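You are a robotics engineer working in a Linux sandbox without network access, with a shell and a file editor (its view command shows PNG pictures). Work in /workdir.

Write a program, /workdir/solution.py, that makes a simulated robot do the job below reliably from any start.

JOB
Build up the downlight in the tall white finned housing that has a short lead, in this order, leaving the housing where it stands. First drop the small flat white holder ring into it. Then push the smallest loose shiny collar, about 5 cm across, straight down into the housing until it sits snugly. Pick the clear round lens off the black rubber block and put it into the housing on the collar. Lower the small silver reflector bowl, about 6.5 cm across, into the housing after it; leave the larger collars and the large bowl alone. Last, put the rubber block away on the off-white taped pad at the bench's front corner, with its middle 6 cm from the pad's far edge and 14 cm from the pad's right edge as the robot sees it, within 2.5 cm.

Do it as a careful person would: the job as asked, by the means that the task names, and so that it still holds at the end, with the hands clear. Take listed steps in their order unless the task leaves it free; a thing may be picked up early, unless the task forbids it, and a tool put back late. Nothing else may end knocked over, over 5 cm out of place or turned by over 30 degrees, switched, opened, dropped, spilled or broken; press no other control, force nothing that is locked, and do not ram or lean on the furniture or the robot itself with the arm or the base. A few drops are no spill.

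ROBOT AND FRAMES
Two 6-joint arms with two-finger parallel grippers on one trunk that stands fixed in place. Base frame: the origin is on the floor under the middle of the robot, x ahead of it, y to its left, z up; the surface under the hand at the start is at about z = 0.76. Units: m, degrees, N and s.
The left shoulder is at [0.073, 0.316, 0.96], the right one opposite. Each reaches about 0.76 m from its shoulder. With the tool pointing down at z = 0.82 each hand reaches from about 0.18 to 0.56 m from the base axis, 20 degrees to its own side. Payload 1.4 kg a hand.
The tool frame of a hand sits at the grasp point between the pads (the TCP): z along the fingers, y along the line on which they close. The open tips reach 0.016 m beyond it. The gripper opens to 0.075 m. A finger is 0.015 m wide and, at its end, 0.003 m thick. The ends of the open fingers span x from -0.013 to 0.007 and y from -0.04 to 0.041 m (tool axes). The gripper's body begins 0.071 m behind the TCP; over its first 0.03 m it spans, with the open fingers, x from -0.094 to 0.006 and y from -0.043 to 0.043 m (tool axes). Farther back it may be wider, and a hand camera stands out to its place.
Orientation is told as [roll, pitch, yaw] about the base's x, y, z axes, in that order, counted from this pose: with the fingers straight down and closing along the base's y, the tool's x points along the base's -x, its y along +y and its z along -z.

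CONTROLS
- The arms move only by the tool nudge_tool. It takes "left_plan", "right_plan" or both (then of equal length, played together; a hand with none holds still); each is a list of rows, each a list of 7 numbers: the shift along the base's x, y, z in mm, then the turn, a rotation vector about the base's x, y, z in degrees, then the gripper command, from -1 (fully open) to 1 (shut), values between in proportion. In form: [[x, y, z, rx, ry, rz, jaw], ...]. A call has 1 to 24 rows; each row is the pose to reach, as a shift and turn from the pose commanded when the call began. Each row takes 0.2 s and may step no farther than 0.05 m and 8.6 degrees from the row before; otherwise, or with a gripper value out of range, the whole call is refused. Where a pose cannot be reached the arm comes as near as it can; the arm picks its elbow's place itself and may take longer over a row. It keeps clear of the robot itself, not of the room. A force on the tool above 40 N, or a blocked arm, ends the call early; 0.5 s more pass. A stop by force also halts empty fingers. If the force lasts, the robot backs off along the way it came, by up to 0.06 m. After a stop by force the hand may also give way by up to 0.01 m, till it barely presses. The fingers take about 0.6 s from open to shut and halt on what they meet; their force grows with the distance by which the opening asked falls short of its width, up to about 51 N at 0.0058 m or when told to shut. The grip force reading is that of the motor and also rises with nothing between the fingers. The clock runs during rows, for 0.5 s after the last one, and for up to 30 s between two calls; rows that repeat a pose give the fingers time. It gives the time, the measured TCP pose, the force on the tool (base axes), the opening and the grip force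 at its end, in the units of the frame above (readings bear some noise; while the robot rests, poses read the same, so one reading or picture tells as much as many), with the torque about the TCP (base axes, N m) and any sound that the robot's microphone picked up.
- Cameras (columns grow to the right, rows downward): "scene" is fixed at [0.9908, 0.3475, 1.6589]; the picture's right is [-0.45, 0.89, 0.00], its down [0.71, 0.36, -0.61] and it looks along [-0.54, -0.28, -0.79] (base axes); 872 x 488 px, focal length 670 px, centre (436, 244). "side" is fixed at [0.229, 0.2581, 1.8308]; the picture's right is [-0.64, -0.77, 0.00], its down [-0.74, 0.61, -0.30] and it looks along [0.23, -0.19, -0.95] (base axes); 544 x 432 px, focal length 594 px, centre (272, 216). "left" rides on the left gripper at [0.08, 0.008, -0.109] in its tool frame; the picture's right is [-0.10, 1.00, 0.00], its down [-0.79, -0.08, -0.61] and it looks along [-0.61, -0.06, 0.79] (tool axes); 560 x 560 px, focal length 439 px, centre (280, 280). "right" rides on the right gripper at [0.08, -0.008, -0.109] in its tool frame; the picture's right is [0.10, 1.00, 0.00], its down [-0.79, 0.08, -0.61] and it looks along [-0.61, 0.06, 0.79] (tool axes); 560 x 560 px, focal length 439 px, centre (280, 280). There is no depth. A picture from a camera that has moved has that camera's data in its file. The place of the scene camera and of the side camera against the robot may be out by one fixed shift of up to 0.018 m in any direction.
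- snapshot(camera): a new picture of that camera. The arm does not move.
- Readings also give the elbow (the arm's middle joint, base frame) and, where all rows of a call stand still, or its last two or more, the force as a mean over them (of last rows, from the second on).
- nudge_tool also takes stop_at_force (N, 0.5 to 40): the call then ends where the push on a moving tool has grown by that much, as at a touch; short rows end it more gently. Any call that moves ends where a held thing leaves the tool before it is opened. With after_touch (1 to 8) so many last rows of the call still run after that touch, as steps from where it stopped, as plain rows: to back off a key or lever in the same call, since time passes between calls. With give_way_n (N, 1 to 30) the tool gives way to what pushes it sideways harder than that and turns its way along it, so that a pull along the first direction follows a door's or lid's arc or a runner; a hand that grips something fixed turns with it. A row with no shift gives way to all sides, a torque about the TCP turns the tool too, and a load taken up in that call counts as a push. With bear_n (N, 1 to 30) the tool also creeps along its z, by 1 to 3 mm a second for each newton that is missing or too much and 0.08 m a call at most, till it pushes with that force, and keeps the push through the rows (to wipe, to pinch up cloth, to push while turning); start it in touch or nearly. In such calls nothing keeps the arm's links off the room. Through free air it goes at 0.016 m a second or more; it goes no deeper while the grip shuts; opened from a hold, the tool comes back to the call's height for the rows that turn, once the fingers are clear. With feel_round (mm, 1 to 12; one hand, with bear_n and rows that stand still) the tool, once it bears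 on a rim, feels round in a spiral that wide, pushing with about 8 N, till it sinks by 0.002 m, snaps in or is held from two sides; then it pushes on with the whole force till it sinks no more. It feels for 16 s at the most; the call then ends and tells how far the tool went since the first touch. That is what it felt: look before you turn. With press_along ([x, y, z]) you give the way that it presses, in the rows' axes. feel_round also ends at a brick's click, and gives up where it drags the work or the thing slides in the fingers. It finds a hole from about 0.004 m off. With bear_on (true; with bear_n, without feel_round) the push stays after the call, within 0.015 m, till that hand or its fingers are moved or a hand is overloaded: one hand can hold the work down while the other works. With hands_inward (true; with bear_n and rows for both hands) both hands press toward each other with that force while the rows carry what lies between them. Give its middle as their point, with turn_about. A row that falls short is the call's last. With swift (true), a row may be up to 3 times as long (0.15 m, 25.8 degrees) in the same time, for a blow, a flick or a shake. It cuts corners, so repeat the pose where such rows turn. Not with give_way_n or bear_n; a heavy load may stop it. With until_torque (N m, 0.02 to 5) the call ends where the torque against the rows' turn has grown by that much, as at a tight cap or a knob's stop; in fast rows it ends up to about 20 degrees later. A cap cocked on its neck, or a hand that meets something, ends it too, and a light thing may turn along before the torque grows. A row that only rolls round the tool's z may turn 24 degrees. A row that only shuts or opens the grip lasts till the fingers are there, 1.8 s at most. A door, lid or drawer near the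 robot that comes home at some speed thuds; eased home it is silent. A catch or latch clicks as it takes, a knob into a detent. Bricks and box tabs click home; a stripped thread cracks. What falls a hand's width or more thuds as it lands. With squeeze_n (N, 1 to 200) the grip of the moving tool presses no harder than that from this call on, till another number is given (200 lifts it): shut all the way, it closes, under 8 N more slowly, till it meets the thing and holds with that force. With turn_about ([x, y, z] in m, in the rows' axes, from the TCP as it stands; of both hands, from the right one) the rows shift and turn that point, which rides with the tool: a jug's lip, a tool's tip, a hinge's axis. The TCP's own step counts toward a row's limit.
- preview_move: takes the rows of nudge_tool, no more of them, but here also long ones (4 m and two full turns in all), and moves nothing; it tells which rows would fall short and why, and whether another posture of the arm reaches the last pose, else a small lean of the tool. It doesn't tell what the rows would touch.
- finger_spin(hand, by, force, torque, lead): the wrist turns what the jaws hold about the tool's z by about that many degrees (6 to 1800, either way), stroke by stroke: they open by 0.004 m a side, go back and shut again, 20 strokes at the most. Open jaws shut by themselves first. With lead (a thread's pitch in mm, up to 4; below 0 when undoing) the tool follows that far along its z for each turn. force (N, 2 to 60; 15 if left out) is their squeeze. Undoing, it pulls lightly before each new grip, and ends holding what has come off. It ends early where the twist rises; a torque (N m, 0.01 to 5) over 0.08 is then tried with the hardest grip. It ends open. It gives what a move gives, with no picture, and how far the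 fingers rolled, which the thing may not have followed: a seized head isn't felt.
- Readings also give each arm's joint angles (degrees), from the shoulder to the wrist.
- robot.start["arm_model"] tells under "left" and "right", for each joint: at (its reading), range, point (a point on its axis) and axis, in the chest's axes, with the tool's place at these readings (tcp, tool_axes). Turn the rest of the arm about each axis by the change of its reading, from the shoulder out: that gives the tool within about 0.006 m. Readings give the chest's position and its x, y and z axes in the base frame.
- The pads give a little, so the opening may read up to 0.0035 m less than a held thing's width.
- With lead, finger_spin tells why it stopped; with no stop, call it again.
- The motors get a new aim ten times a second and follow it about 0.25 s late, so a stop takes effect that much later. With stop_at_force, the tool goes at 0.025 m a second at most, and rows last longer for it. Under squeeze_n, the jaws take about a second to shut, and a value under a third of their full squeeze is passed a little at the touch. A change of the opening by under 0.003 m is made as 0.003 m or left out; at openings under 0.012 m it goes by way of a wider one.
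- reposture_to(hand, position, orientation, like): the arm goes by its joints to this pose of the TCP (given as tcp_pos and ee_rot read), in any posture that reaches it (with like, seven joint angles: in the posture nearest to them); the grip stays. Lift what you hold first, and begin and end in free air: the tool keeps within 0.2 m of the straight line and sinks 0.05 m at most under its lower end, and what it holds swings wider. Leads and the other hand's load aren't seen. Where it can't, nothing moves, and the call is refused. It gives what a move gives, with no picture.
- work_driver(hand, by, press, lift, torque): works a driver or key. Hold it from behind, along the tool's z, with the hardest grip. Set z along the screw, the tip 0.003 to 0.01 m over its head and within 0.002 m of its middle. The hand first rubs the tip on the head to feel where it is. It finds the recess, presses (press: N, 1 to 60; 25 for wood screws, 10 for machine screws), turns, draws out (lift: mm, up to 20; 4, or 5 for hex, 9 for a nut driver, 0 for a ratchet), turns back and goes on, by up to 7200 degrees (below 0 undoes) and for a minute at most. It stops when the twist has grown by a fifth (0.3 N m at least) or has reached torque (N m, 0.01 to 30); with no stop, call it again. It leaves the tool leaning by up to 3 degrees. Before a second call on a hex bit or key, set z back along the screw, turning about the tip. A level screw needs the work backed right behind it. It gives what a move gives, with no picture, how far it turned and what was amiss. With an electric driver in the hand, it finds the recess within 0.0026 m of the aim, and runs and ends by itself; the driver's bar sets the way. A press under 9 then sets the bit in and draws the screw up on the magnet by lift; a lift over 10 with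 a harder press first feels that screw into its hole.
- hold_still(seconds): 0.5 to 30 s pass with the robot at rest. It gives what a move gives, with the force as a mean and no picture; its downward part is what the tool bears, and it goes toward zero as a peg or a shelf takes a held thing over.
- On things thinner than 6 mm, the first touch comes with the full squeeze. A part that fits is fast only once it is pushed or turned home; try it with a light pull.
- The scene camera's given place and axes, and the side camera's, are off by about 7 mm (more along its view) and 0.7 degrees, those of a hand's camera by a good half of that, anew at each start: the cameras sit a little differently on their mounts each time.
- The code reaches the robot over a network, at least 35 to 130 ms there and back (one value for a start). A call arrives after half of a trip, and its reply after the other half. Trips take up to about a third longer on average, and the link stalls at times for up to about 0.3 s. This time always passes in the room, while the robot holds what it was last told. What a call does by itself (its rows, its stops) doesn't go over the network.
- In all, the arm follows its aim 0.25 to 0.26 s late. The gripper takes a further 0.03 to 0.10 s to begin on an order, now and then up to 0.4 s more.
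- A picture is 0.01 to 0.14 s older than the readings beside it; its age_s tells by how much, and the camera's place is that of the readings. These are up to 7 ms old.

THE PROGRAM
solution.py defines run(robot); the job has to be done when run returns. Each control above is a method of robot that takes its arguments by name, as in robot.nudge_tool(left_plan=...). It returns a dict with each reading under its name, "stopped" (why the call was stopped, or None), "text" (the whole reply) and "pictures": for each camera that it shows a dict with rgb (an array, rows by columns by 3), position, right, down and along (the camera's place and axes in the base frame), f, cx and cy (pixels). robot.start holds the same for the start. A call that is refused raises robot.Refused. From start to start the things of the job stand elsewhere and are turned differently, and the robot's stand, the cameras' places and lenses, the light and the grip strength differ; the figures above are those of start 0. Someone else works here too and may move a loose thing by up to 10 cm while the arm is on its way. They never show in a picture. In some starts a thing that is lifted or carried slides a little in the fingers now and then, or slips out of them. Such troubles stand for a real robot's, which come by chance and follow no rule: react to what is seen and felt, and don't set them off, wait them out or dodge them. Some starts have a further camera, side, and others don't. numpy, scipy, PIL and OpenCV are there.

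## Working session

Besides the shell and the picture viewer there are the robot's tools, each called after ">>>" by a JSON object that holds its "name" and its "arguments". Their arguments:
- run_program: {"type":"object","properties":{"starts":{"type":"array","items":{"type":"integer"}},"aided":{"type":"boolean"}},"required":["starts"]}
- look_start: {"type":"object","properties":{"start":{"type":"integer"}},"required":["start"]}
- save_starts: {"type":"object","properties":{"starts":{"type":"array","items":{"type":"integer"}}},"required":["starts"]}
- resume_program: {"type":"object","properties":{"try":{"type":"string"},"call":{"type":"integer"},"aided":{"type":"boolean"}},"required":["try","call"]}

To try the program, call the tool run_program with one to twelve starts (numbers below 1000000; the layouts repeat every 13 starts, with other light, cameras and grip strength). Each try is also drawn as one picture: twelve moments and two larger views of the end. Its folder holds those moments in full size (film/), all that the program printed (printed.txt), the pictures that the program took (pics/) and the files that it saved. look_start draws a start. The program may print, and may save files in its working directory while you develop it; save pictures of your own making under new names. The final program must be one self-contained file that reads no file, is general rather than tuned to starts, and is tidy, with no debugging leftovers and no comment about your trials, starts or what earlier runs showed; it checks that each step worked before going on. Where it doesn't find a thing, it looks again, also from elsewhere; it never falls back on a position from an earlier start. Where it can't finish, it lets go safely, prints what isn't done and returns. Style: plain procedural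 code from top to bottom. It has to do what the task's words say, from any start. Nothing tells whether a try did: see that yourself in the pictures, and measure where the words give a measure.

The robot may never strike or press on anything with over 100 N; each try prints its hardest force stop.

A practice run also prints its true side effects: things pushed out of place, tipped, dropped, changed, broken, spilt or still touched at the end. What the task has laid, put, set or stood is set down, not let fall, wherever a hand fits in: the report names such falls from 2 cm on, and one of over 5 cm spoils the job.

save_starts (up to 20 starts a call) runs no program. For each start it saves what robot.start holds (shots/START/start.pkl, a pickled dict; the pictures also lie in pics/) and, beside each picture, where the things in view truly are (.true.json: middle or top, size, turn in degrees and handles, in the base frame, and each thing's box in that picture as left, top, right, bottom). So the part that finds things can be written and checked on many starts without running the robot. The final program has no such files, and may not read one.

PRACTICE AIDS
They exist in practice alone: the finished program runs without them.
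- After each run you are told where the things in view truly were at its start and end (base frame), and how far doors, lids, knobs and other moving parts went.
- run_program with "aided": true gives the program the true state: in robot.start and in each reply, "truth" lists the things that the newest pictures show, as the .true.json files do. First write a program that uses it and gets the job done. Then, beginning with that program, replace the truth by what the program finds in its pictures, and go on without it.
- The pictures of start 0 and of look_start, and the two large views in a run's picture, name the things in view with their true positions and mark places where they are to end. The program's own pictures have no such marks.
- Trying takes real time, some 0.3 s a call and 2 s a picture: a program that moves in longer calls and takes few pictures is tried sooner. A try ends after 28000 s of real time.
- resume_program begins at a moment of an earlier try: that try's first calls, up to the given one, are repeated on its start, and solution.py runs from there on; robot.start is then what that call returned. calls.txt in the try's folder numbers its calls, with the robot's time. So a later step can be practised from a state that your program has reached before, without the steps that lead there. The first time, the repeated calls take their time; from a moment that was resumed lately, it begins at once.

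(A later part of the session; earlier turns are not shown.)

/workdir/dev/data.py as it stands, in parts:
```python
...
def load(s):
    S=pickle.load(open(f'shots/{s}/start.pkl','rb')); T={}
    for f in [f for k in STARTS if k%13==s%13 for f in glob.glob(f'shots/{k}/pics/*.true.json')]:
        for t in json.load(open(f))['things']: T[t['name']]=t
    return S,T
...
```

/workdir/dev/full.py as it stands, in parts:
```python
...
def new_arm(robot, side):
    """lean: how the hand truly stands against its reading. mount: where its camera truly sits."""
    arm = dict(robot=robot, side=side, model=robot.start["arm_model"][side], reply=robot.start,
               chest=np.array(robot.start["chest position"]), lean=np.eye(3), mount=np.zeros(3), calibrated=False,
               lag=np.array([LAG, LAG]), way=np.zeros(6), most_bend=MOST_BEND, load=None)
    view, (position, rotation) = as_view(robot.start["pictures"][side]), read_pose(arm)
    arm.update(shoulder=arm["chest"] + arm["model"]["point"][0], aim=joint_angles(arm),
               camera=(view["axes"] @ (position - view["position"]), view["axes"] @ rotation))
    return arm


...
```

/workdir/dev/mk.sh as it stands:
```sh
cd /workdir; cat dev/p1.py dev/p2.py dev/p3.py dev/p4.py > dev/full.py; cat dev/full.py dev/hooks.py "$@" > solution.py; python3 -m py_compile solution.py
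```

View /tmp/m.png

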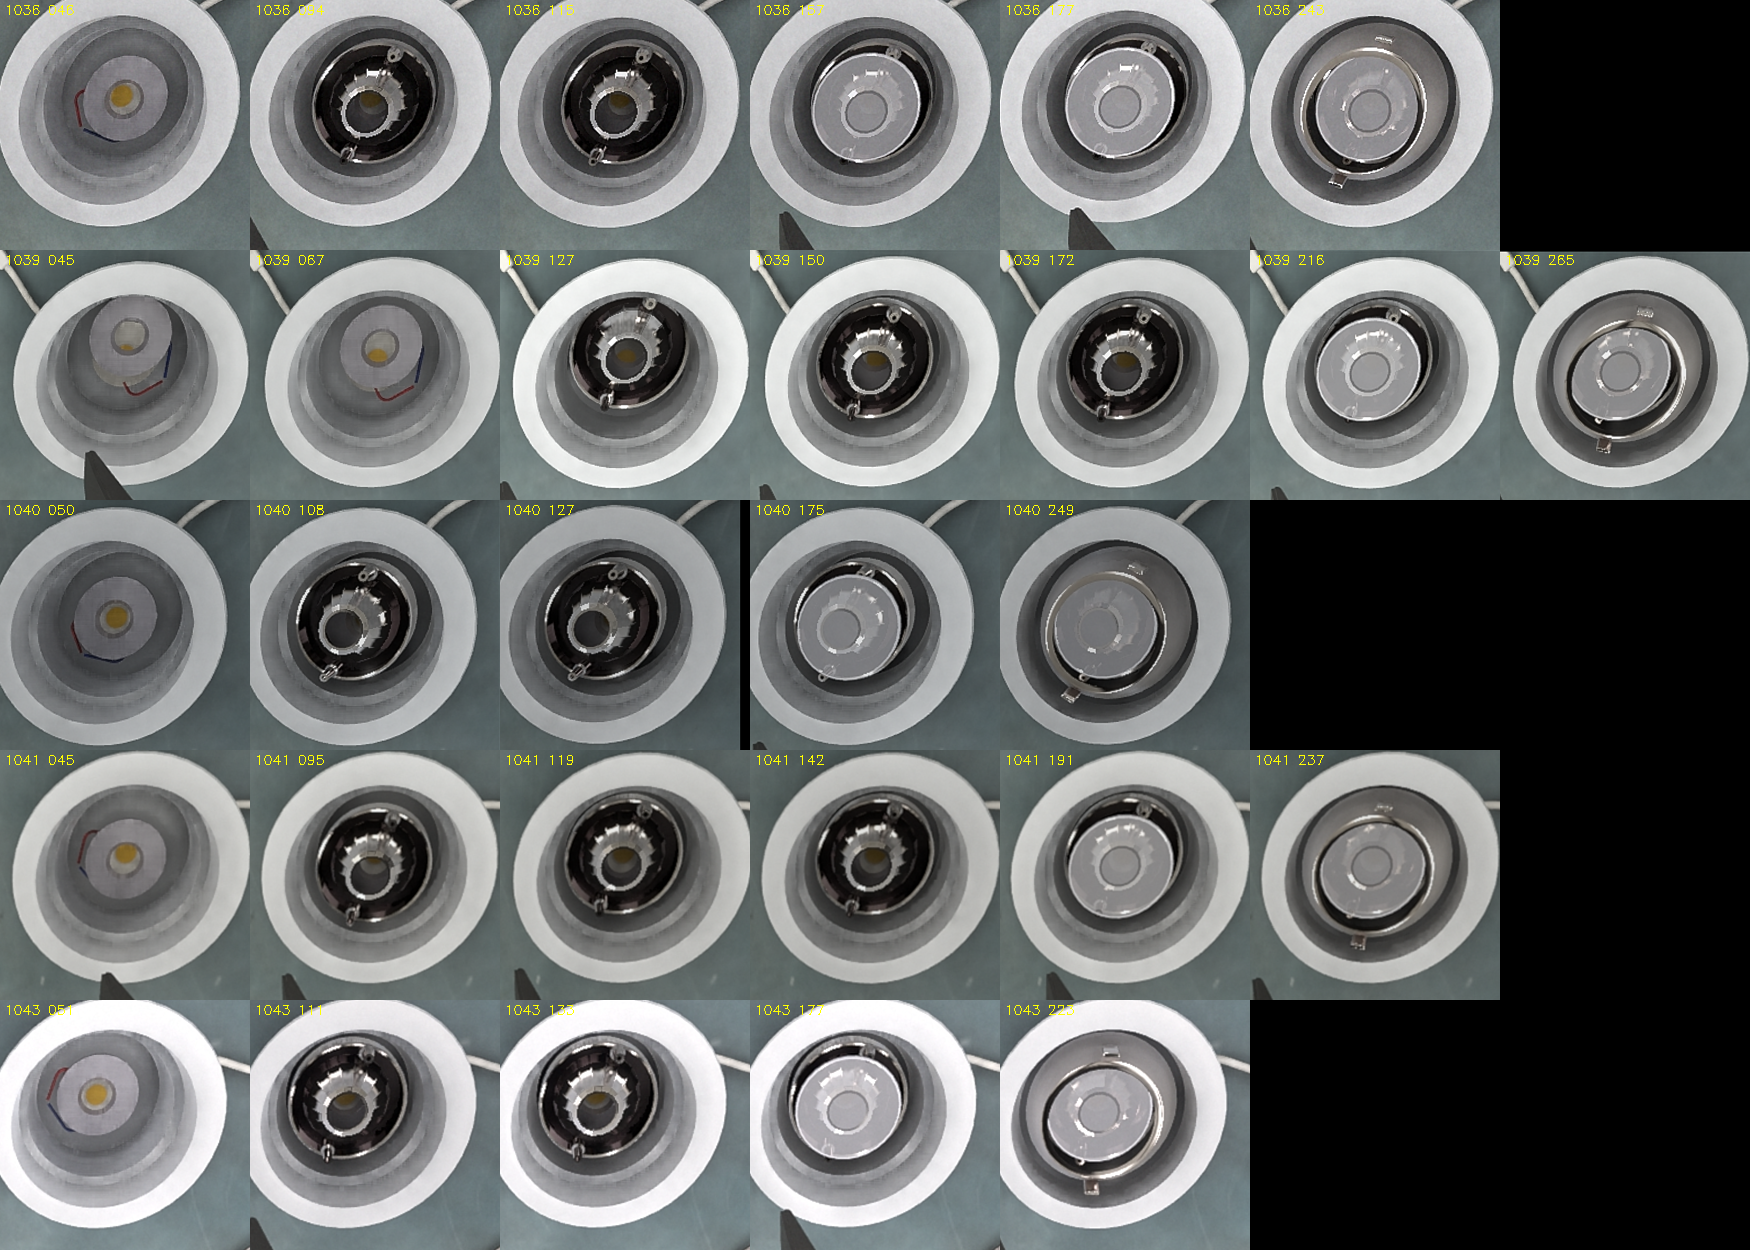

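>>> {"name": "run_program", "arguments": {"starts": [1046,1047,1048,1049,1050,1051,1052,1053,1054,1055]}}

```text
start 1046: the program ran to its end; ended at 230 s after 278 calls; force stops 0; side effects: none; picture: runs/104_start1046/film.png
truly, at the start (base frame, m): holder ring middle [0.515, 0.127, 0.762], turned 3.0 degrees; downlight housing middle [0.593, 0.011, 0.794], turned -10.0 degrees; reflector collar middle [0.41, -0.06, 0.774], turned -90.0 degrees; first housing mouth top [0.593, 0.011, 0.775], turned -2.0 degrees; lens middle [0.39, 0.04, 0.785], turned -90.0 degrees; reflector middle [0.43, 0.14, 0.776], turned -90.0 degrees; rubber block middle [0.39, 0.04, 0.772], turned -90.0 degrees; taped work pad top [0.384, -0.282, 0.762], turned -90.0 degrees; large reflector collar middle [0.418, 0.602, 0.78], turned -22.0 degrees; right torque collar middle [0.375, -0.405, 0.971], turned to 60.0 degrees (shut 0.0, open 200.0); tissue paper middle [0.36, 0.256, 0.762], its own corners [[0.351, 0.253, 0.764], [0.356, 0.247, 0.76], [0.369, 0.258, 0.76], [0.363, 0.265, 0.76]], 100% lying open; tissue paper middle [0.313, -0.315, 0.762], its own corners [[0.274, -0.296, 0.762], [0.295, -0.355, 0.762], [0.353, -0.333, 0.762], [0.332, -0.275, 0.762]], 100% lying open; electric screwdriver middle [0.376, -0.405, 1.085], turned -60.0 degrees; right driver bit middle [0.374, -0.405, 0.917], turned to -0.0 degrees (shut 0.0, open 360.0); right start lever middle [0.388, -0.426, 1.057], turned to -0.0 degrees (shut 0.0, open 4.0); large reflector collar middle [0.562, 0.483, 0.78], turned -28.0 degrees
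truly, at the end (base frame, m): holder ring middle [0.593, 0.01, 0.778], turned -5.0 degrees; downlight housing middle [0.593, 0.011, 0.794], turned -10.0 degrees; reflector collar middle [0.592, 0.01, 0.79], turned -117.0 degrees; first housing mouth top [0.593, 0.011, 0.775], turned -2.0 degrees; lens middle [0.595, 0.01, 0.805], turned -120.0 degrees; reflector middle [0.593, 0.01, 0.812], turned -96.0 degrees; rubber block middle [0.456, -0.308, 0.774], turned -91.0 degrees; taped work pad top [0.384, -0.282, 0.762], turned -90.0 degrees; electric screwdriver middle [0.376, -0.405, 1.085], turned -60.0 degrees; right torque collar middle [0.375, -0.405, 0.971], turned to 60.0 degrees (shut 0.0, open 200.0); right start lever middle [0.388, -0.426, 1.057], turned to -0.0 degrees (shut 0.0, open 4.0); right driver bit middle [0.374, -0.405, 0.917], turned to -0.0 degrees (shut 0.0, open 360.0); tissue paper middle [0.36, 0.256, 0.762], its own corners [[0.351, 0.253, 0.764], [0.356, 0.247, 0.76], [0.369, 0.258, 0.76], [0.363, 0.265, 0.76]], 100% lying open; tissue paper middle [0.313, -0.315, 0.762], its own corners [[0.274, -0.296, 0.762], [0.295, -0.355, 0.762], [0.353, -0.333, 0.762], [0.332, -0.275, 0.762]], 100% lying open; large reflector collar middle [0.418, 0.602, 0.78], turned -22.0 degrees
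truly, parts that move: right torque collar turns from 0 (shut) to 200 (open) degrees: 60 at the start, 60 to 60 on the way, 60 at the end; right driver bit turns from 0 (shut) to 360 (open) degrees: -0 at the start, -0 to -0 on the way, -0 at the end; right start lever turns from 0 (shut) to 4 (open) degrees: -0 at the start, -0 to -0 on the way, -0 at the end; first housing left screw turns from 1800 (shut) to 0 (open) degrees: -0 at the start, -0 to -0 on the way, -0 at the end
done

start 1047: the program ran to its end; ended at 214 s after 244 calls; force stops 0; side effects: none; picture: runs/104_start1047/film.png
truly, at the start (base frame, m): holder ring middle [0.6, 0.202, 0.762], turned -92.0 degrees; downlight housing middle [0.597, 0.033, 0.794], turned 115.0 degrees; reflector collar middle [0.41, -0.01, 0.774], turned -90.0 degrees; first housing mouth top [0.597, 0.033, 0.775], turned 123.0 degrees; lens middle [0.39, 0.09, 0.785], turned -90.0 degrees; reflector middle [0.43, 0.19, 0.776], turned -90.0 degrees; rubber block middle [0.39, 0.09, 0.772], turned -90.0 degrees; taped work pad top [0.384, -0.232, 0.762], turned -90.0 degrees; right torque collar middle [0.375, -0.355, 0.971], turned to 60.0 degrees (shut 0.0, open 200.0); electric screwdriver middle [0.376, -0.355, 1.085], turned -60.0 degrees; right driver bit middle [0.375, -0.355, 0.917], turned to -0.0 degrees (shut 0.0, open 360.0); right start lever middle [0.388, -0.376, 1.057], turned to -0.0 degrees (shut 0.0, open 4.0); tissue paper middle [0.314, -0.265, 0.762], its own corners [[0.274, -0.246, 0.762], [0.295, -0.305, 0.762], [0.353, -0.283, 0.762], [0.332, -0.225, 0.762]], 100% lying open; tissue paper middle [0.36, 0.306, 0.762], its own corners [[0.351, 0.303, 0.764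], [0.356, 0.297, 0.76], [0.369, 0.309, 0.76], [0.363, 0.315, 0.76]], 100% lying open; large reflector collar middle [0.418, 0.652, 0.78], turned -22.0 degrees; small downlight housing middle [0.541, -0.219, 0.783], turned -90.0 degrees
truly, at the end (base frame, m): holder ring middle [0.599, 0.034, 0.778], turned -85.0 degrees; downlight housing middle [0.597, 0.034, 0.794], turned 118.0 degrees; reflector collar middle [0.6, 0.033, 0.79], turned -112.0 degrees; first housing mouth top [0.597, 0.034, 0.775], turned 126.0 degrees; lens middle [0.597, 0.035, 0.805], turned -110.0 degrees; reflector middle [0.597, 0.034, 0.812], turned -98.0 degrees; rubber block middle [0.446, -0.241, 0.774], turned -83.0 degrees; taped work pad top [0.384, -0.232, 0.762], turned -90.0 degrees; electric screwdriver middle [0.376, -0.355, 1.085], turned -60.0 degrees; right start lever middle [0.388, -0.376, 1.057], turned to -0.0 degrees (shut 0.0, open 4.0); right torque collar middle [0.375, -0.355, 0.971], turned to 60.0 degrees (shut 0.0, open 200.0); right driver bit middle [0.375, -0.355, 0.917], turned to -0.0 degrees (shut 0.0, open 360.0); tissue paper middle [0.314, -0.265, 0.762], its own corners [[0.274, -0.246, 0.762], [0.295, -0.305, 0.762], [0.353, -0.283, 0.762], [0.332, -0.225, 0.762]], 100% lying open; tissue paper middle [0.36, 0.306, 0.762], its own corners [[0.351, 0.303, 0.764], [0.356, 0.297, 0.76], [0.369, 0.309, 0.76], [0.363, 0.315, 0.76]], 100% lying open
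truly, parts that move: right torque collar turns from 0 (shut) to 200 (open) degrees: 60 at the start, 60 to 60 on the way, 60 at the end; right driver bit turns from 0 (shut) to 360 (open) degrees: -0 at the start, -0 to -0 on the way, -0 at the end; right start lever turns from 0 (shut) to 4 (open) degrees: -0 at the start, -0 to -0 on the way, -0 at the end; first housing right screw turns from 1800 (shut) to 0 (open) degrees: -0 at the start, -0 to -0 on the way, -0 at the end
done

start 1048: the program ran to its end; ended at 239 s after 272 calls; force stops 0; side effects: none; picture: runs/104_start1048/film.png
truly, at the start (base frame, m): holder ring middle [0.593, 0.202, 0.762], turned 20.0 degrees; downlight housing middle [0.572, 0.058, 0.794], turned 121.0 degrees; reflector collar middle [0.41, -0.01, 0.774], turned -90.0 degrees; first housing mouth top [0.572, 0.058, 0.775], turned 129.0 degrees; lens middle [0.39, 0.09, 0.785], turned -90.0 degrees; reflector middle [0.43, 0.19, 0.776], turned -90.0 degrees; rubber block middle [0.39, 0.09, 0.772], turned -90.0 degrees; taped work pad top [0.384, -0.232, 0.762], turned -90.0 degrees; right torque collar middle [0.375, -0.355, 0.971], turned to 60.0 degrees (shut 0.0, open 200.0); electric screwdriver middle [0.376, -0.355, 1.085], turned -60.0 degrees; right driver bit middle [0.374, -0.355, 0.917], turned to -0.0 degrees (shut 0.0, open 360.0); tissue paper middle [0.314, -0.265, 0.762], its own corners [[0.274, -0.246, 0.762], [0.295, -0.305, 0.762], [0.353, -0.283, 0.762], [0.332, -0.225, 0.762]], 100% lying open; tissue paper middle [0.36, 0.306, 0.762], its own corners [[0.351, 0.303, 0.764], [0.356, 0.297, 0.76], [0.369, 0.308, 0.76], [0.363, 0.315, 0.76]], 100% lying open; right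 start lever middle [0.388, -0.376, 1.057], turned to -0.0 degrees (shut 0.0, open 4.0); large reflector collar middle [0.418, 0.652, 0.78], turned -22.0 degrees; small downlight housing middle [0.541, -0.219, 0.783], turned -90.0 degrees
truly, at the end (base frame, m): holder ring middle [0.573, 0.057, 0.778], turned 11.0 degrees; downlight housing middle [0.572, 0.058, 0.794], turned 121.0 degrees; reflector collar middle [0.572, 0.056, 0.79], turned -118.0 degrees; first housing mouth top [0.572, 0.058, 0.775], turned 129.0 degrees; lens middle [0.574, 0.057, 0.805], turned -118.0 degrees; reflector middle [0.572, 0.058, 0.812], turned -99.0 degrees; rubber block middle [0.445, -0.241, 0.774], turned -83.0 degrees; taped work pad top [0.384, -0.232, 0.762], turned -90.0 degrees; electric screwdriver middle [0.376, -0.355, 1.085], turned -60.0 degrees; right start lever middle [0.388, -0.376, 1.057], turned to -0.0 degrees (shut 0.0, open 4.0); right torque collar middle [0.375, -0.355, 0.971], turned to 60.0 degrees (shut 0.0, open 200.0); right driver bit middle [0.374, -0.355, 0.917], turned to -0.0 degrees (shut 0.0, open 360.0); tissue paper middle [0.314, -0.265, 0.762], its own corners [[0.274, -0.246, 0.762], [0.295, -0.305, 0.762], [0.353, -0.283, 0.762], [0.332, -0.225, 0.762]], 100% lying open; tissue paper middle [0.36, 0.306, 0.762], its own corners [[0.351, 0.303, 0.764], [0.356, 0.297, 0.76], [0.369, 0.308, 0.76], [0.363, 0.315, 0.76]], 100% lying open
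truly, parts that move: right torque collar turns from 0 (shut) to 200 (open) degrees: 60 at the start, 60 to 60 on the way, 60 at the end; right driver bit turns from 0 (shut) to 360 (open) degrees: -0 at the start, -0 to -0 on the way, -0 at the end; right start lever turns from 0 (shut) to 4 (open) degrees: -0 at the start, -0 to -0 on the way, -0 at the end
block: the block is not to be seen under the hand
done

start 1049: the program ran to its end; ended at 265 s after 315 calls; force stops 0; side effects: none; picture: runs/104_start1049/film.png
truly, at the start (base frame, m): holder ring middle [0.62, 0.364, 0.762], turned 21.0 degrees; downlight housing middle [0.62, 0.203, 0.794], turned -34.0 degrees; reflector collar middle [0.41, 0.09, 0.774], turned -90.0 degrees; first housing mouth top [0.62, 0.203, 0.775], turned -26.0 degrees; lens middle [0.39, 0.19, 0.785], turned -90.0 degrees; reflector middle [0.43, 0.29, 0.776], turned -90.0 degrees; rubber block middle [0.39, 0.19, 0.772], turned -90.0 degrees; taped work pad top [0.384, -0.132, 0.762], turned -90.0 degrees; right torque collar middle [0.375, -0.255, 0.971], turned to 60.0 degrees (shut 0.0, open 200.0); electric screwdriver middle [0.376, -0.255, 1.085], turned -60.0 degrees; right driver bit middle [0.374, -0.255, 0.917], turned to -0.0 degrees (shut 0.0, open 360.0); right start lever middle [0.388, -0.276, 1.057], turned to -0.0 degrees (shut 0.0, open 4.0); tissue paper middle [0.314, -0.165, 0.762], its own corners [[0.274, -0.146, 0.762], [0.295, -0.205, 0.762], [0.353, -0.183, 0.762], [0.332, -0.125, 0.762]], 100% lying open; tissue paper middle [0.36, 0.406, 0.762], its own corners [[0.351, 0.403, 0.764], [0.356, 0.397, 0.76], [0.369, 0.408, 0.76], [0.363, 0.415, 0.76]], 100% lying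 open; small downlight housing middle [0.541, -0.119, 0.783], turned -90.0 degrees; large reflector collar middle [0.418, 0.752, 0.78], turned -22.0 degrees
truly, at the end (base frame, m): downlight housing middle [0.62, 0.203, 0.794], turned -34.0 degrees; reflector collar middle [0.623, 0.203, 0.79], turned -100.0 degrees; first housing mouth top [0.62, 0.203, 0.775], turned -26.0 degrees; lens middle [0.621, 0.203, 0.805], turned -98.0 degrees; reflector middle [0.62, 0.203, 0.812], turned -99.0 degrees; rubber block middle [0.456, -0.146, 0.774], turned -139.0 degrees; taped work pad top [0.384, -0.132, 0.762], turned -90.0 degrees; electric screwdriver middle [0.376, -0.255, 1.085], turned -60.0 degrees; right start lever middle [0.388, -0.276, 1.057], turned to -0.0 degrees (shut 0.0, open 4.0); right torque collar middle [0.375, -0.255, 0.971], turned to 60.0 degrees (shut 0.0, open 200.0); right driver bit middle [0.374, -0.255, 0.917], turned to -0.0 degrees (shut 0.0, open 360.0); tissue paper middle [0.314, -0.165, 0.762], its own corners [[0.274, -0.146, 0.762], [0.295, -0.205, 0.762], [0.353, -0.183, 0.762], [0.332, -0.125, 0.762]], 100% lying open; tissue paper middle [0.36, 0.406, 0.762], its own corners [[0.351, 0.403, 0.764], [0.356, 0.397, 0.76], [0.369, 0.408, 0.76], [0.363, 0.415, 0.76]], 100% lying open
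truly, parts that move: right torque collar turns from 0 (shut) to 200 (open) degrees: 60 at the start, 60 to 60 on the way, 60 at the end; right driver bit turns from 0 (shut) to 360 (open) degrees: -0 at the start, -0 to -0 on the way, -0 at the end; right start lever turns from 0 (shut) to 4 (open) degrees: -0 at the start, -0 to -0 on the way, -0 at the end
ring: stopped (left hand): the held thing left the tool; the commanded pose is now the measured one
lens: the lens sits badly in the fingers
done

start 1050: the program ran to its end; ended at 387 s after 425 calls; force stops 0; side effects: none; picture: runs/104_start1050/film.png
truly, at the start (base frame, m): holder ring middle [0.58, 0.275, 0.762], turned 167.0 degrees; downlight housing middle [0.516, 0.05, 0.794], turned 4.0 degrees; reflector collar middle [0.41, -0.01, 0.774], turned -90.0 degrees; first housing mouth top [0.516, 0.05, 0.775], turned 12.0 degrees; lens middle [0.39, 0.09, 0.785], turned -90.0 degrees; reflector middle [0.43, 0.19, 0.776], turned -90.0 degrees; rubber block middle [0.39, 0.09, 0.772], turned -90.0 degrees; taped work pad top [0.384, -0.232, 0.762], turned -90.0 degrees; right torque collar middle [0.375, -0.355, 0.971], turned to 60.0 degrees (shut 0.0, open 200.0); electric screwdriver middle [0.376, -0.355, 1.085], turned -60.0 degrees; right driver bit middle [0.374, -0.355, 0.917], turned to -0.0 degrees (shut 0.0, open 360.0); tissue paper middle [0.314, -0.265, 0.762], its own corners [[0.274, -0.246, 0.762], [0.295, -0.305, 0.762], [0.353, -0.283, 0.762], [0.332, -0.225, 0.762]], 100% lying open; right start lever middle [0.388, -0.376, 1.057], turned to -0.0 degrees (shut 0.0, open 4.0); tissue paper middle [0.36, 0.306, 0.762], its own corners [[0.351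, 0.303, 0.764], [0.356, 0.297, 0.76], [0.369, 0.308, 0.76], [0.363, 0.315, 0.76]], 100% lying open; large reflector collar middle [0.418, 0.652, 0.78], turned -22.0 degrees; lead connector middle [0.502, -0.036, 0.763], turned -27.0 degrees
truly, at the end (base frame, m): holder ring middle [0.514, 0.048, 0.778], turned 146.0 degrees; downlight housing middle [0.514, 0.05, 0.794], turned 8.0 degrees; reflector collar middle [0.515, 0.049, 0.79], turned -114.0 degrees; first housing mouth top [0.514, 0.05, 0.775], turned 16.0 degrees; lens middle [0.516, 0.048, 0.805], turned -112.0 degrees; reflector middle [0.514, 0.05, 0.812], turned -101.0 degrees; rubber block middle [0.466, 0.114, 0.772], turned -89.0 degrees; taped work pad top [0.384, -0.232, 0.762], turned -90.0 degrees; electric screwdriver middle [0.376, -0.355, 1.085], turned -60.0 degrees; right start lever middle [0.388, -0.376, 1.057], turned to -0.0 degrees (shut 0.0, open 4.0); right torque collar middle [0.375, -0.355, 0.971], turned to 60.0 degrees (shut 0.0, open 200.0); right driver bit middle [0.374, -0.355, 0.917], turned to -0.0 degrees (shut 0.0, open 360.0); tissue paper middle [0.314, -0.265, 0.762], its own corners [[0.274, -0.246, 0.762], [0.295, -0.305, 0.762], [0.353, -0.283, 0.762], [0.332, -0.225, 0.762]], 100% lying open; tissue paper middle [0.36, 0.306, 0.762], its own corners [[0.351, 0.303, 0.764], [0.356, 0.297, 0.76], [0.369, 0.308, 0.76], [0.363, 0.315, 0.76]], 100% lying open
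truly, parts that move: right torque collar turns from 0 (shut) to 200 (open) degrees: 60 at the start, 60 to 60 on the way, 60 at the end; right driver bit turns from 0 (shut) to 360 (open) degrees: -0 at the start, -0 to -0 on the way, -0 at the end; right start lever turns from 0 (shut) to 4 (open) degrees: -0 at the start, -0 to -0 on the way, -0 at the end; first housing left screw turns from 1800 (shut) to 0 (open) degrees: -0 at the start, -0 to -0 on the way, -0 at the end
block: the block is not to be seen under the hand
block: the block is not to be seen under the hand
block: the block is not to be seen under the hand
block: the block is not to be seen under the hand
block: the block is not to be seen under the hand
block: the block is not to be seen under the hand
block: the block is not to be seen under the hand
block: the block is not to be seen under the hand
block: the block is not to be seen under the hand
block: the block is not to be seen under the hand
not done: block

start 1051: the simulator could not run this start; take another

start 1052: the program ran to its end; ended at 145 s after 157 calls; force stops 0; side effects: none; picture: runs/104_start1052/film.png
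truly, at the start (base frame, m): holder ring middle [0.437, 0.376, 0.762], turned 149.0 degrees; downlight housing middle [0.575, 0.148, 0.794], turned 71.0 degrees; reflector collar middle [0.41, 0.09, 0.774], turned -90.0 degrees; first housing mouth top [0.575, 0.148, 0.775], turned 79.0 degrees; lens middle [0.39, 0.19, 0.785], turned -90.0 degrees; reflector middle [0.43, 0.29, 0.776], turned -90.0 degrees; rubber block middle [0.39, 0.19, 0.772], turned -90.0 degrees; taped work pad top [0.384, -0.132, 0.762], turned -90.0 degrees; right torque collar middle [0.375, -0.255, 0.971], turned to 60.0 degrees (shut 0.0, open 200.0); electric screwdriver middle [0.376, -0.255, 1.085], turned -60.0 degrees; right driver bit middle [0.374, -0.255, 0.917], turned to -0.0 degrees (shut 0.0, open 360.0); right start lever middle [0.388, -0.276, 1.057], turned to -0.0 degrees (shut 0.0, open 4.0); tissue paper middle [0.314, -0.165, 0.762], its own corners [[0.274, -0.146, 0.762], [0.295, -0.205, 0.762], [0.353, -0.183, 0.762], [0.332, -0.125, 0.762]], 100% lying open; tissue paper middle [0.36, 0.406, 0.762], its own corners [[0.351, 0.403, 0.764], [0.356, 0.397, 0.76], [0.369, 0.408, 0.76], [0.363, 0.415, 0.76]], 100% lying open; small downlight housing middle [0.541, -0.119, 0.783], turned -90.0 degrees; screw middle [0.575, -0.022, 0.763], turned -80.0 degrees
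truly, at the end (base frame, m): holder ring middle [0.456, 0.384, 0.779], turned 113.0 degrees; downlight housing middle [0.575, 0.148, 0.794], turned 71.0 degrees; reflector collar middle [0.41, 0.09, 0.774], turned -90.0 degrees; first housing mouth top [0.575, 0.148, 0.775], turned 79.0 degrees; lens middle [0.39, 0.19, 0.785], turned -90.0 degrees; reflector middle [0.43, 0.29, 0.776], turned -90.0 degrees; rubber block middle [0.39, 0.19, 0.772], turned -90.0 degrees; taped work pad top [0.384, -0.132, 0.762], turned -90.0 degrees; large reflector collar middle [0.562, 0.633, 0.78], turned -28.0 degrees; large reflector collar middle [0.588, 0.722, 0.78], turned -42.0 degrees; large reflector collar middle [0.418, 0.752, 0.78], turned -22.0 degrees; electric screwdriver middle [0.376, -0.255, 1.085], turned -60.0 degrees; right start lever middle [0.388, -0.276, 1.057], turned to -0.0 degrees (shut 0.0, open 4.0); right torque collar middle [0.375, -0.255, 0.971], turned to 60.0 degrees (shut 0.0, open 200.0); large reflector bowl middle [0.482, 0.828, 0.782], turned -42.0 degrees; tissue paper middle [0.36, 0.406, 0.762], its own corners [[0.351, 0.403, 0.764], [0.356, 0.397, 0.76], [0.369, 0.408, 0.76], [0.363, 0.415, 0.76]], 100% lying open
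truly, parts that move: right torque collar turns from 0 (shut) to 200 (open) degrees: 60 at the start, 60 to 60 on the way, 60 at the end; right driver bit turns from 0 (shut) to 360 (open) degrees: -0 at the start, -0 to -0 on the way, -0 at the end; right start lever turns from 0 (shut) to 4 (open) degrees: -0 at the start, -0 to -0 on the way, -0 at the end
ring: the ring sits badly in the fingers
ring: stopped (left hand): the held thing left the tool; the commanded pose is now the measured one
ring: stopped (left hand): the held thing left the tool; the commanded pose is now the measured one
not done: ring, collar, lens, reflector, block

start 1053: the program ran to its end; ended at 208 s after 241 calls; force stops 0; side effects: none; picture: runs/104_start1053/film.png
truly, at the start (base frame, m): holder ring middle [0.568, 0.358, 0.762], turned 149.0 degrees; downlight housing middle [0.655, 0.204, 0.794], turned -23.0 degrees; reflector collar middle [0.46, 0.14, 0.774], turned -90.0 degrees; first housing mouth top [0.655, 0.204, 0.775], turned -15.0 degrees; lens middle [0.44, 0.24, 0.785], turned -90.0 degrees; reflector middle [0.48, 0.34, 0.776], turned -90.0 degrees; rubber block middle [0.44, 0.24, 0.772], turned -90.0 degrees; taped work pad top [0.434, -0.082, 0.762], turned -90.0 degrees; right driver bit middle [0.425, -0.205, 0.917], turned to -0.0 degrees (shut 0.0, open 360.0); right torque collar middle [0.425, -0.205, 0.971], turned to 60.0 degrees (shut 0.0, open 200.0); tape roll middle [0.549, -0.268, 0.786], turned -90.0 degrees; right start lever middle [0.438, -0.226, 1.057], turned to -0.0 degrees (shut 0.0, open 4.0); tissue paper middle [0.364, -0.115, 0.762], its own corners [[0.324, -0.096, 0.762], [0.345, -0.155, 0.762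], [0.403, -0.133, 0.762], [0.382, -0.075, 0.762]], 100% lying open; LED test bulb middle [0.467, -0.401, 0.69], turned 0.0 degrees; electric screwdriver middle [0.426, -0.205, 1.085], turned -60.0 degrees; rail light plug middle [0.604, -0.411, 0.701], turned 180.0 degrees
truly, at the end (base frame, m): holder ring middle [0.656, 0.204, 0.778], turned 135.0 degrees; downlight housing middle [0.655, 0.204, 0.794], turned -21.0 degrees; reflector collar middle [0.656, 0.206, 0.79], turned -102.0 degrees; first housing mouth top [0.655, 0.204, 0.775], turned -13.0 degrees; lens middle [0.656, 0.206, 0.805], turned -97.0 degrees; reflector middle [0.655, 0.204, 0.812], turned -105.0 degrees; rubber block middle [0.505, -0.096, 0.774], turned -132.0 degrees; taped work pad top [0.434, -0.082, 0.762], turned -90.0 degrees; right driver bit middle [0.425, -0.205, 0.917], turned to -0.0 degrees (shut 0.0, open 360.0); right torque collar middle [0.425, -0.205, 0.971], turned to 60.0 degrees (shut 0.0, open 200.0); tape roll middle [0.549, -0.268, 0.786], turned -90.0 degrees; right start lever middle [0.438, -0.226, 1.057], turned to -0.0 degrees (shut 0.0, open 4.0); tissue paper middle [0.364, -0.115, 0.762], its own corners [[0.324, -0.096, 0.762], [0.345, -0.155, 0.762], [0.403, -0.133, 0.762], [0.382, -0.075, 0.762]], 100% lying open; LED test bulb middle [0.467, -0.401, 0.69], turned 0.0 degrees; electric screwdriver middle [0.426, -0.205, 1.085], turned -60.0 degrees; rail light plug middle [0.604, -0.411, 0.701], turned 180.0 degrees
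truly, parts that move: right driver bit turns from 0 (shut) to 360 (open) degrees: -0 at the start, -0 to -0 on the way, -0 at the end; right torque collar turns from 0 (shut) to 200 (open) degrees: 60 at the start, 60 to 60 on the way, 60 at the end; right start lever turns from 0 (shut) to 4 (open) degrees: -0 at the start, -0 to -0 on the way, -0 at the end; first housing left screw turns from 1800 (shut) to 0 (open) degrees: -0 at the start, -0 to -0 on the way, -0 at the end
done

start 1054: the program ran to its end; ended at 267 s after 285 calls; force stops 0; side effects: none; picture: runs/104_start1054/film.png
truly, at the start (base frame, m): holder ring middle [0.569, 0.35, 0.762], turned 107.0 degrees; downlight housing middle [0.547, 0.088, 0.794], turned -76.0 degrees; reflector collar middle [0.36, 0.04, 0.774], turned -90.0 degrees; first housing mouth top [0.547, 0.088, 0.775], turned -68.0 degrees; lens middle [0.34, 0.14, 0.785], turned -90.0 degrees; reflector middle [0.38, 0.24, 0.776], turned -90.0 degrees; rubber block middle [0.34, 0.14, 0.772], turned -90.0 degrees; taped work pad top [0.334, -0.182, 0.762], turned -90.0 degrees; right torque collar middle [0.325, -0.305, 0.971], turned to 60.0 degrees (shut 0.0, open 200.0); electric screwdriver middle [0.326, -0.305, 1.085], turned -60.0 degrees; right driver bit middle [0.324, -0.305, 0.917], turned to -0.0 degrees (shut 0.0, open 360.0); right start lever middle [0.338, -0.326, 1.057], turned to -0.0 degrees (shut 0.0, open 4.0); tissue paper middle [0.264, -0.215, 0.762], its own corners [[0.224, -0.196, 0.762], [0.245, -0.255, 0.762], [0.303, -0.233, 0.762], [0.282, -0.175, 0.762]], 100% lying open; tissue paper middle [0.31, 0.356, 0.762], its own corners [[0.301, 0.353, 0.764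], [0.306, 0.347, 0.76], [0.319, 0.358, 0.76], [0.313, 0.365, 0.76]], 100% lying open; small downlight housing middle [0.491, -0.169, 0.783], turned -90.0 degrees; lead connector middle [0.46, 0.086, 0.763], turned -106.0 degrees
truly, at the end (base frame, m): holder ring middle [0.545, 0.088, 0.778], turned 92.0 degrees; downlight housing middle [0.546, 0.088, 0.794], turned -76.0 degrees; reflector collar middle [0.546, 0.088, 0.79], turned -115.0 degrees; first housing mouth top [0.546, 0.088, 0.775], turned -68.0 degrees; lens middle [0.546, 0.085, 0.805], turned -114.0 degrees; reflector middle [0.546, 0.088, 0.812], turned -102.0 degrees; rubber block middle [0.405, -0.199, 0.774], turned -146.0 degrees; taped work pad top [0.334, -0.182, 0.762], turned -90.0 degrees; electric screwdriver middle [0.326, -0.305, 1.085], turned -60.0 degrees; right start lever middle [0.338, -0.326, 1.057], turned to -0.0 degrees (shut 0.0, open 4.0); right torque collar middle [0.325, -0.305, 0.971], turned to 60.0 degrees (shut 0.0, open 200.0); right driver bit middle [0.324, -0.305, 0.917], turned to -0.0 degrees (shut 0.0, open 360.0); tissue paper middle [0.264, -0.215, 0.762], its own corners [[0.224, -0.196, 0.762], [0.245, -0.255, 0.762], [0.303, -0.233, 0.762], [0.282, -0.175, 0.762]], 100% lying open; tissue paper middle [0.31, 0.356, 0.762], its own corners [[0.301, 0.353, 0.764], [0.306, 0.347, 0.76], [0.319, 0.358, 0.76], [0.313, 0.365, 0.76]], 100% lying open; small downlight housing middle [0.491, -0.169, 0.783], turned -90.0 degrees; tape roll middle [0.449, -0.369, 0.786], turned -90.0 degrees
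truly, parts that move: right torque collar turns from 0 (shut) to 200 (open) degrees: 60 at the start, 60 to 60 on the way, 60 at the end; right driver bit turns from 0 (shut) to 360 (open) degrees: -0 at the start, -0 to -0 on the way, -0 at the end; right start lever turns from 0 (shut) to 4 (open) degrees: -0 at the start, -0 to -0 on the way, -0 at the end
ring: the ring is not to be seen under the hand
ring: stopped (left hand): the held thing left the tool; the commanded pose is now the measured one
done

start 1055: the program ran to its end; ended at 199 s after 232 calls; force stops 0; side effects: none; picture: runs/104_start1055/film.png
truly, at the start (base frame, m): holder ring middle [0.56, 0.179, 0.762], turned 91.0 degrees; downlight housing middle [0.489, 0.065, 0.794], turned -85.0 degrees; reflector collar middle [0.36, 0.04, 0.774], turned -90.0 degrees; first housing mouth top [0.489, 0.065, 0.775], turned -77.0 degrees; lens middle [0.34, 0.14, 0.785], turned -90.0 degrees; reflector middle [0.38, 0.24, 0.776], turned -90.0 degrees; rubber block middle [0.34, 0.14, 0.772], turned -90.0 degrees; taped work pad top [0.334, -0.182, 0.762], turned -90.0 degrees; right torque collar middle [0.325, -0.305, 0.971], turned to 60.0 degrees (shut 0.0, open 200.0); electric screwdriver middle [0.326, -0.305, 1.085], turned -60.0 degrees; right driver bit middle [0.324, -0.305, 0.917], turned to -0.0 degrees (shut 0.0, open 360.0); right start lever middle [0.338, -0.326, 1.057], turned to -0.0 degrees (shut 0.0, open 4.0); tissue paper middle [0.264, -0.215, 0.762], its own corners [[0.224, -0.196, 0.762], [0.245, -0.255, 0.762], [0.303, -0.233, 0.762], [0.282, -0.175, 0.762]], 100% lying open; lead connector middle [0.403, 0.077, 0.763], turned -115.0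 degrees; tissue paper middle [0.31, 0.356, 0.762], its own corners [[0.301, 0.353, 0.764], [0.306, 0.347, 0.76], [0.319, 0.358, 0.76], [0.313, 0.365, 0.76]], 100% lying open; downlight lead middle [0.439, 0.063, 0.764]
truly, at the end (base frame, m): holder ring middle [0.487, 0.066, 0.778], turned 98.0 degrees; downlight housing middle [0.489, 0.065, 0.794], turned -85.0 degrees; reflector collar middle [0.487, 0.067, 0.79], turned -117.0 degrees; first housing mouth top [0.489, 0.065, 0.775], turned -77.0 degrees; lens middle [0.487, 0.066, 0.805], turned -117.0 degrees; reflector middle [0.489, 0.065, 0.812], turned -108.0 degrees; rubber block middle [0.404, -0.196, 0.774], turned -144.0 degrees; taped work pad top [0.334, -0.182, 0.762], turned -90.0 degrees; electric screwdriver middle [0.326, -0.305, 1.085], turned -60.0 degrees; right start lever middle [0.338, -0.326, 1.057], turned to -0.0 degrees (shut 0.0, open 4.0); right torque collar middle [0.325, -0.305, 0.971], turned to 60.0 degrees (shut 0.0, open 200.0); right driver bit middle [0.324, -0.305, 0.917], turned to -0.0 degrees (shut 0.0, open 360.0); tissue paper middle [0.264, -0.215, 0.762], its own corners [[0.224, -0.196, 0.762], [0.245, -0.255, 0.762], [0.303, -0.233, 0.762], [0.282, -0.175, 0.762]], 100% lying open; tissue paper middle [0.31, 0.356, 0.762], its own corners [[0.301, 0.353, 0.764], [0.306, 0.347, 0.76], [0.319, 0.358, 0.76], [0.313, 0.365, 0.76]], 100% lying open; small downlight housing middle [0.491, -0.169, 0.783], turned -90.0 degrees; tape roll middle [0.449, -0.369, 0.786], turned -90.0 degrees
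truly, parts that move: right torque collar turns from 0 (shut) to 200 (open) degrees: 60 at the start, 60 to 60 on the way, 60 at the end; right driver bit turns from 0 (shut) to 360 (open) degrees: -0 at the start, -0 to -0 on the way, -0 at the end; right start lever turns from 0 (shut) to 4 (open) degrees: -0 at the start, -0 to -0 on the way, -0 at the end
done
```

```bash
cd /workdir; ls runs/104_start1050/pics/*_left.png | tail -14 | xargs -n1 basename | tr '\n' ' '; echo; ls runs/104_start1052/pics/*_left.png | xargs -n1 basename | tr '\n' ' '; python3 - <<'E'
import glob,cv2,numpy as np
def sheet(fs,out,n=4,s=360):
    ims=[]
    for f in fs:
        im=cv2.resize(cv2.imread(f),(s,s),interpolation=cv2.INTER_AREA); cv2.putText(im,f.split('/')[-1][:3],(4,14),0,.5,(0,255,255),1); ims.append(im)
    while len(ims)%n: ims.append(np.zeros((s,s,3),'u1'))
    cv2.imwrite(out,np.vstack([np.hstack(ims[i:i+n]) for i in range(0,len(ims),n)]))
sheet(sorted(glob.glob('runs/104_start1050/pics/*_left.png'))[-4:],'/tmp/a.png')
sheet(sorted(glob.glob('runs/104_start1052/pics/*_left.png'))[3:19],'/tmp/b.png',s=300)
E
```

```text
195_left.png 200_left.png 204_left.png 208_left.png 213_left.png 219_left.png 221_left.png 230_left.png 232_left.png 241_left.png 243_left.png 245_left.png 247_left.png 263_left.png 
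000_left.png 007_left.png 008_left.png 015_left.png 020_left.png 023_left.png 028_left.png 039_left.png 044_left.png 049_left.png 051_left.png 063_left.png 068_left.png 073_left.png 076_left.png 081_left.png 089_left.png 095_left.png 101_left.png 106_left.png 111_left.png 118_left.png 124_left.png 131_left.png 137_left.png 142_left.png 145_left.png 151_left.png 154_left.png 161_left.png 166_left.png 171_left.png 
```

View /tmp/a.png

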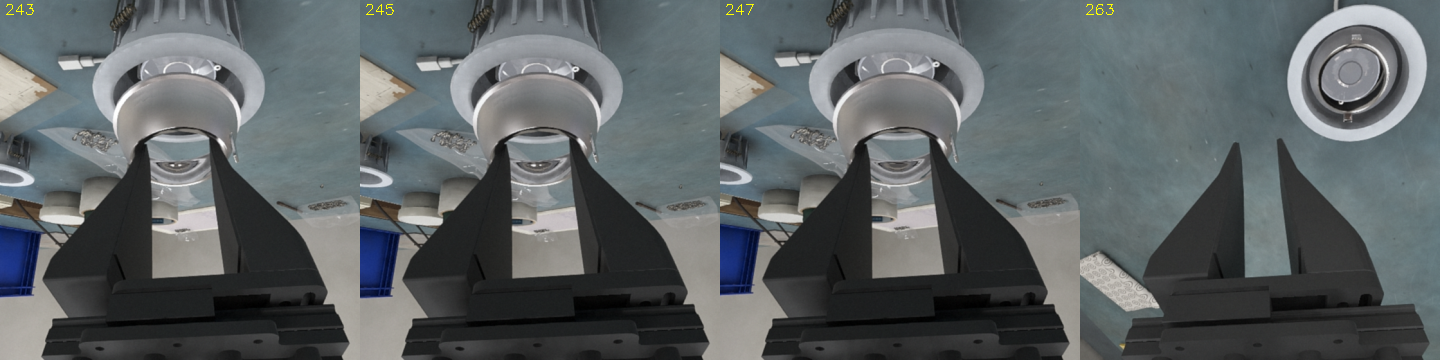

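View /tmp/b.png

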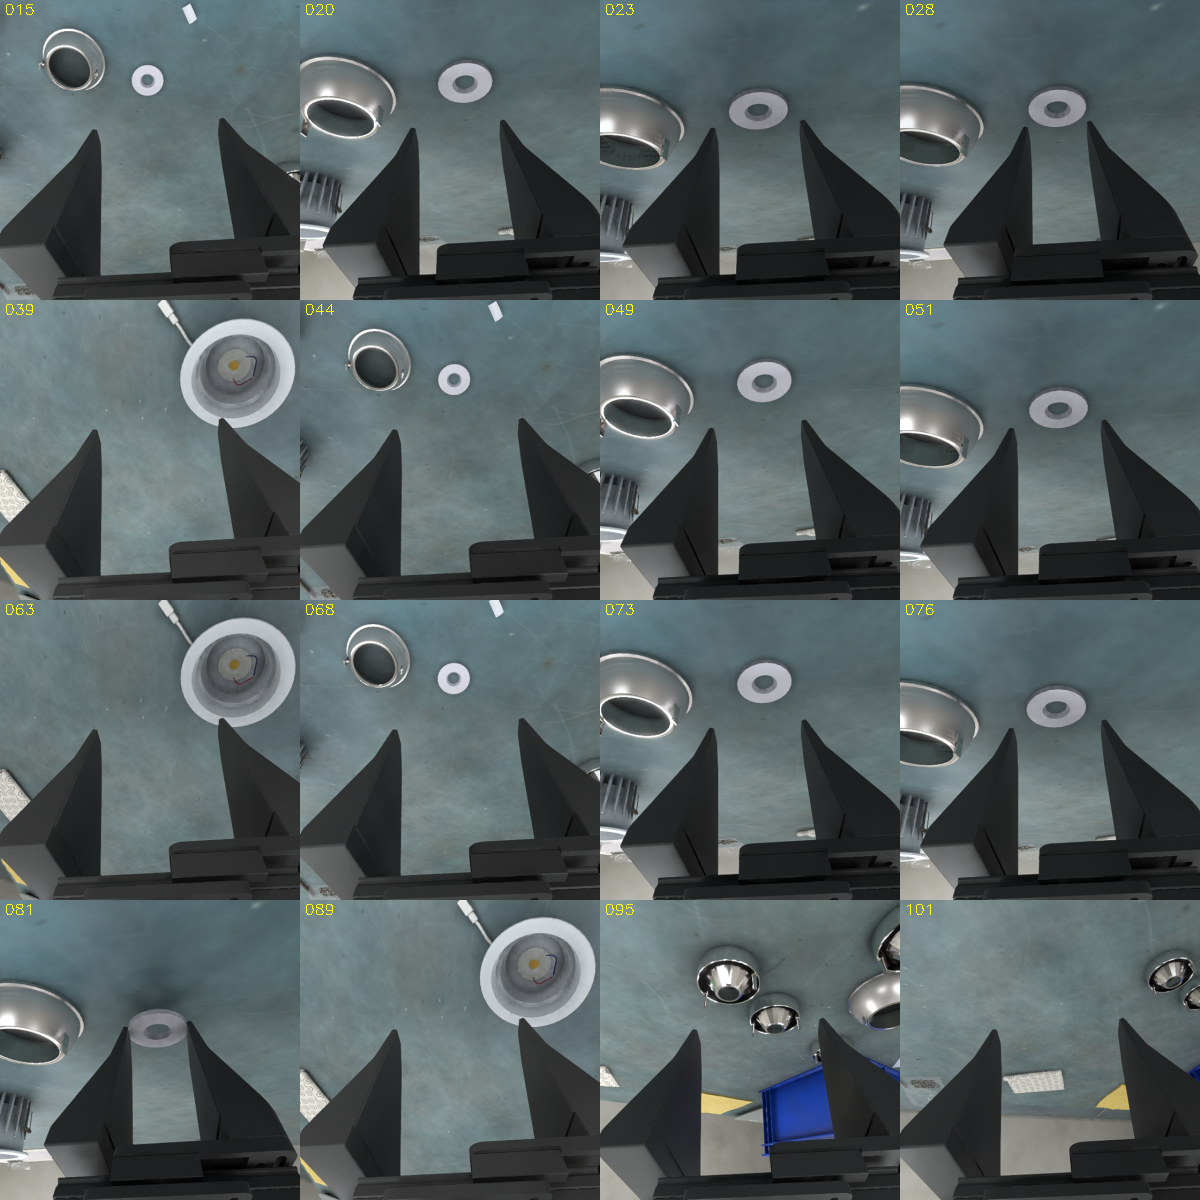

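```bash
cd /workdir; ls runs/104_start1052/film runs/104_start1050/film | tr '\n' ' '; sed -n 76,92p runs/104_start1052/calls.txt | cut -c1-200; ls runs/104_start1052/pics | grep -v left | tr '\n' ' '; python3 - <<'E'
import cv2,json,numpy as np,glob
ims=[]
P=np.array([0.456,0.384,0.779])
for j in sorted(glob.glob('runs/104_start1052/pics/*.json')):
    n=int(j.split('/')[-1][:3])
    if n<88: continue
    c=json.load(open(j)); A=np.array([c['right'],c['down'],c['along']],float); l=A@(P-np.array(c['position']))
    if l[2]<.05: continue
    u=np.array([c['cx'],c['cy']])+c['f']*l[:2]/l[2]; im=cv2.imread(j[:-5]+'.png')
    if not(0<u[0]<im.shape[1] and 0<u[1]<im.shape[0]): continue
    half=0.07*c['f']/l[2]; K=100/half
    im=cv2.warpAffine(im,np.array([[K,0,K*(half-u[0])],[0,K,K*(half-u[1])]]),(200,200),flags=cv2.INTER_CUBIC)
    cv2.putText(im,j.split('/')[-1][:-5],(4,14),0,.45,(0,255,255),1); ims.append(im)
ims=ims[:18]
while len(ims)%6: ims.append(np.zeros((200,200,3),'u1'))
cv2.imwrite('/tmp/b.png',np.vstack([np.hstack(ims[i:i+6]) for i in range(0,len(ims),6)]))
E
```

```text
runs/104_start1050/film: 00_0s.png 01_20s.png 02_66s.png 03_97s.png 04_146s.png 05_193s.png 06_250s.png 07_288s.png 08_309s.png 09_328s.png 10_364s.png 11_387s.png  runs/104_start1052/film: 00_0s.png 01_6s.png 02_24s.png 03_37s.png 04_53s.png 05_73s.png 06_83s.png 07_94s.png 08_109s.png 09_124s.png 10_131s.png 11_145s.png 76 74.6 s nudge_tool
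77 75.8 s reposture_to
78 77.1 s reposture_to
79 77.1 s snapshot
80 77.3 s snapshot
81 77.4 s snapshot
82 79.9 s reposture_to
83 80.9 s reposture_to
84 81.9 s reposture_to
85 82.0 s snapshot
86 83.1 s reposture_to
87 84.0 s reposture_to
88 84.0 s snapshot
89 84.1 s snapshot
90 84.2 s snapshot
91 87.5 s reposture_to
92 88.5 s reposture_to
000_right.json 000_right.png 000_scene.json 000_scene.png 000_side.json 000_side.png 003_scene.json 003_scene.png 004_side.json 004_side.png 009_scene.json 009_scene.png 010_side.json 010_side.png 011_scene.json 011_scene.png 012_side.json 012_side.png 040_scene.json 040_scene.png 041_side.json 041_side.png 064_scene.json 064_scene.png 065_side.json 065_side.png 090_scene.json 090_scene.png 091_side.json 091_side.png 099_scene.json 099_scene.png 100_side.json 100_side.png 104_scene.json 104_scene.png 105_side.json 105_side.png 116_scene.json 116_scene.png 117_side.json 117_side.png 129_scene.json 129_scene.png 130_side.json 130_side.png 140_scene.json 140_scene.png 141_side.json 141_side.png 149_scene.json 149_scene.png 150_side.json 150_side.png 159_scene.json 159_scene.png 160_side.json 160_side.png 164_scene.json 164_scene.png 165_side.json 165_side.png 
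```

View /tmp/b.png

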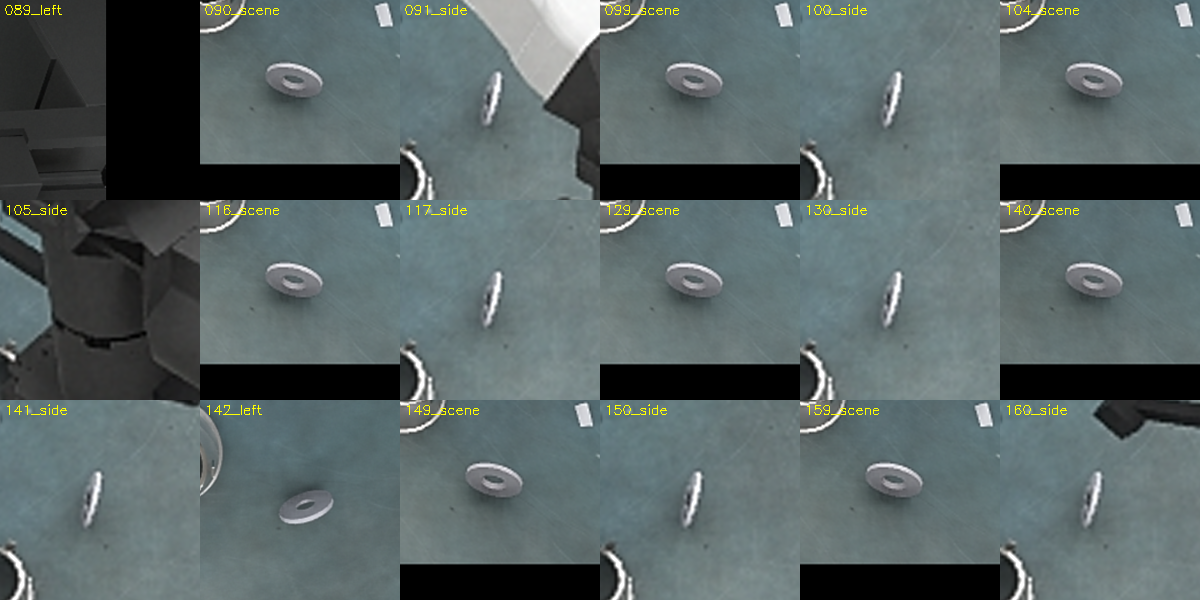

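```bash
cd /workdir; sh dev/mk.sh
```

```text
(no output)
```

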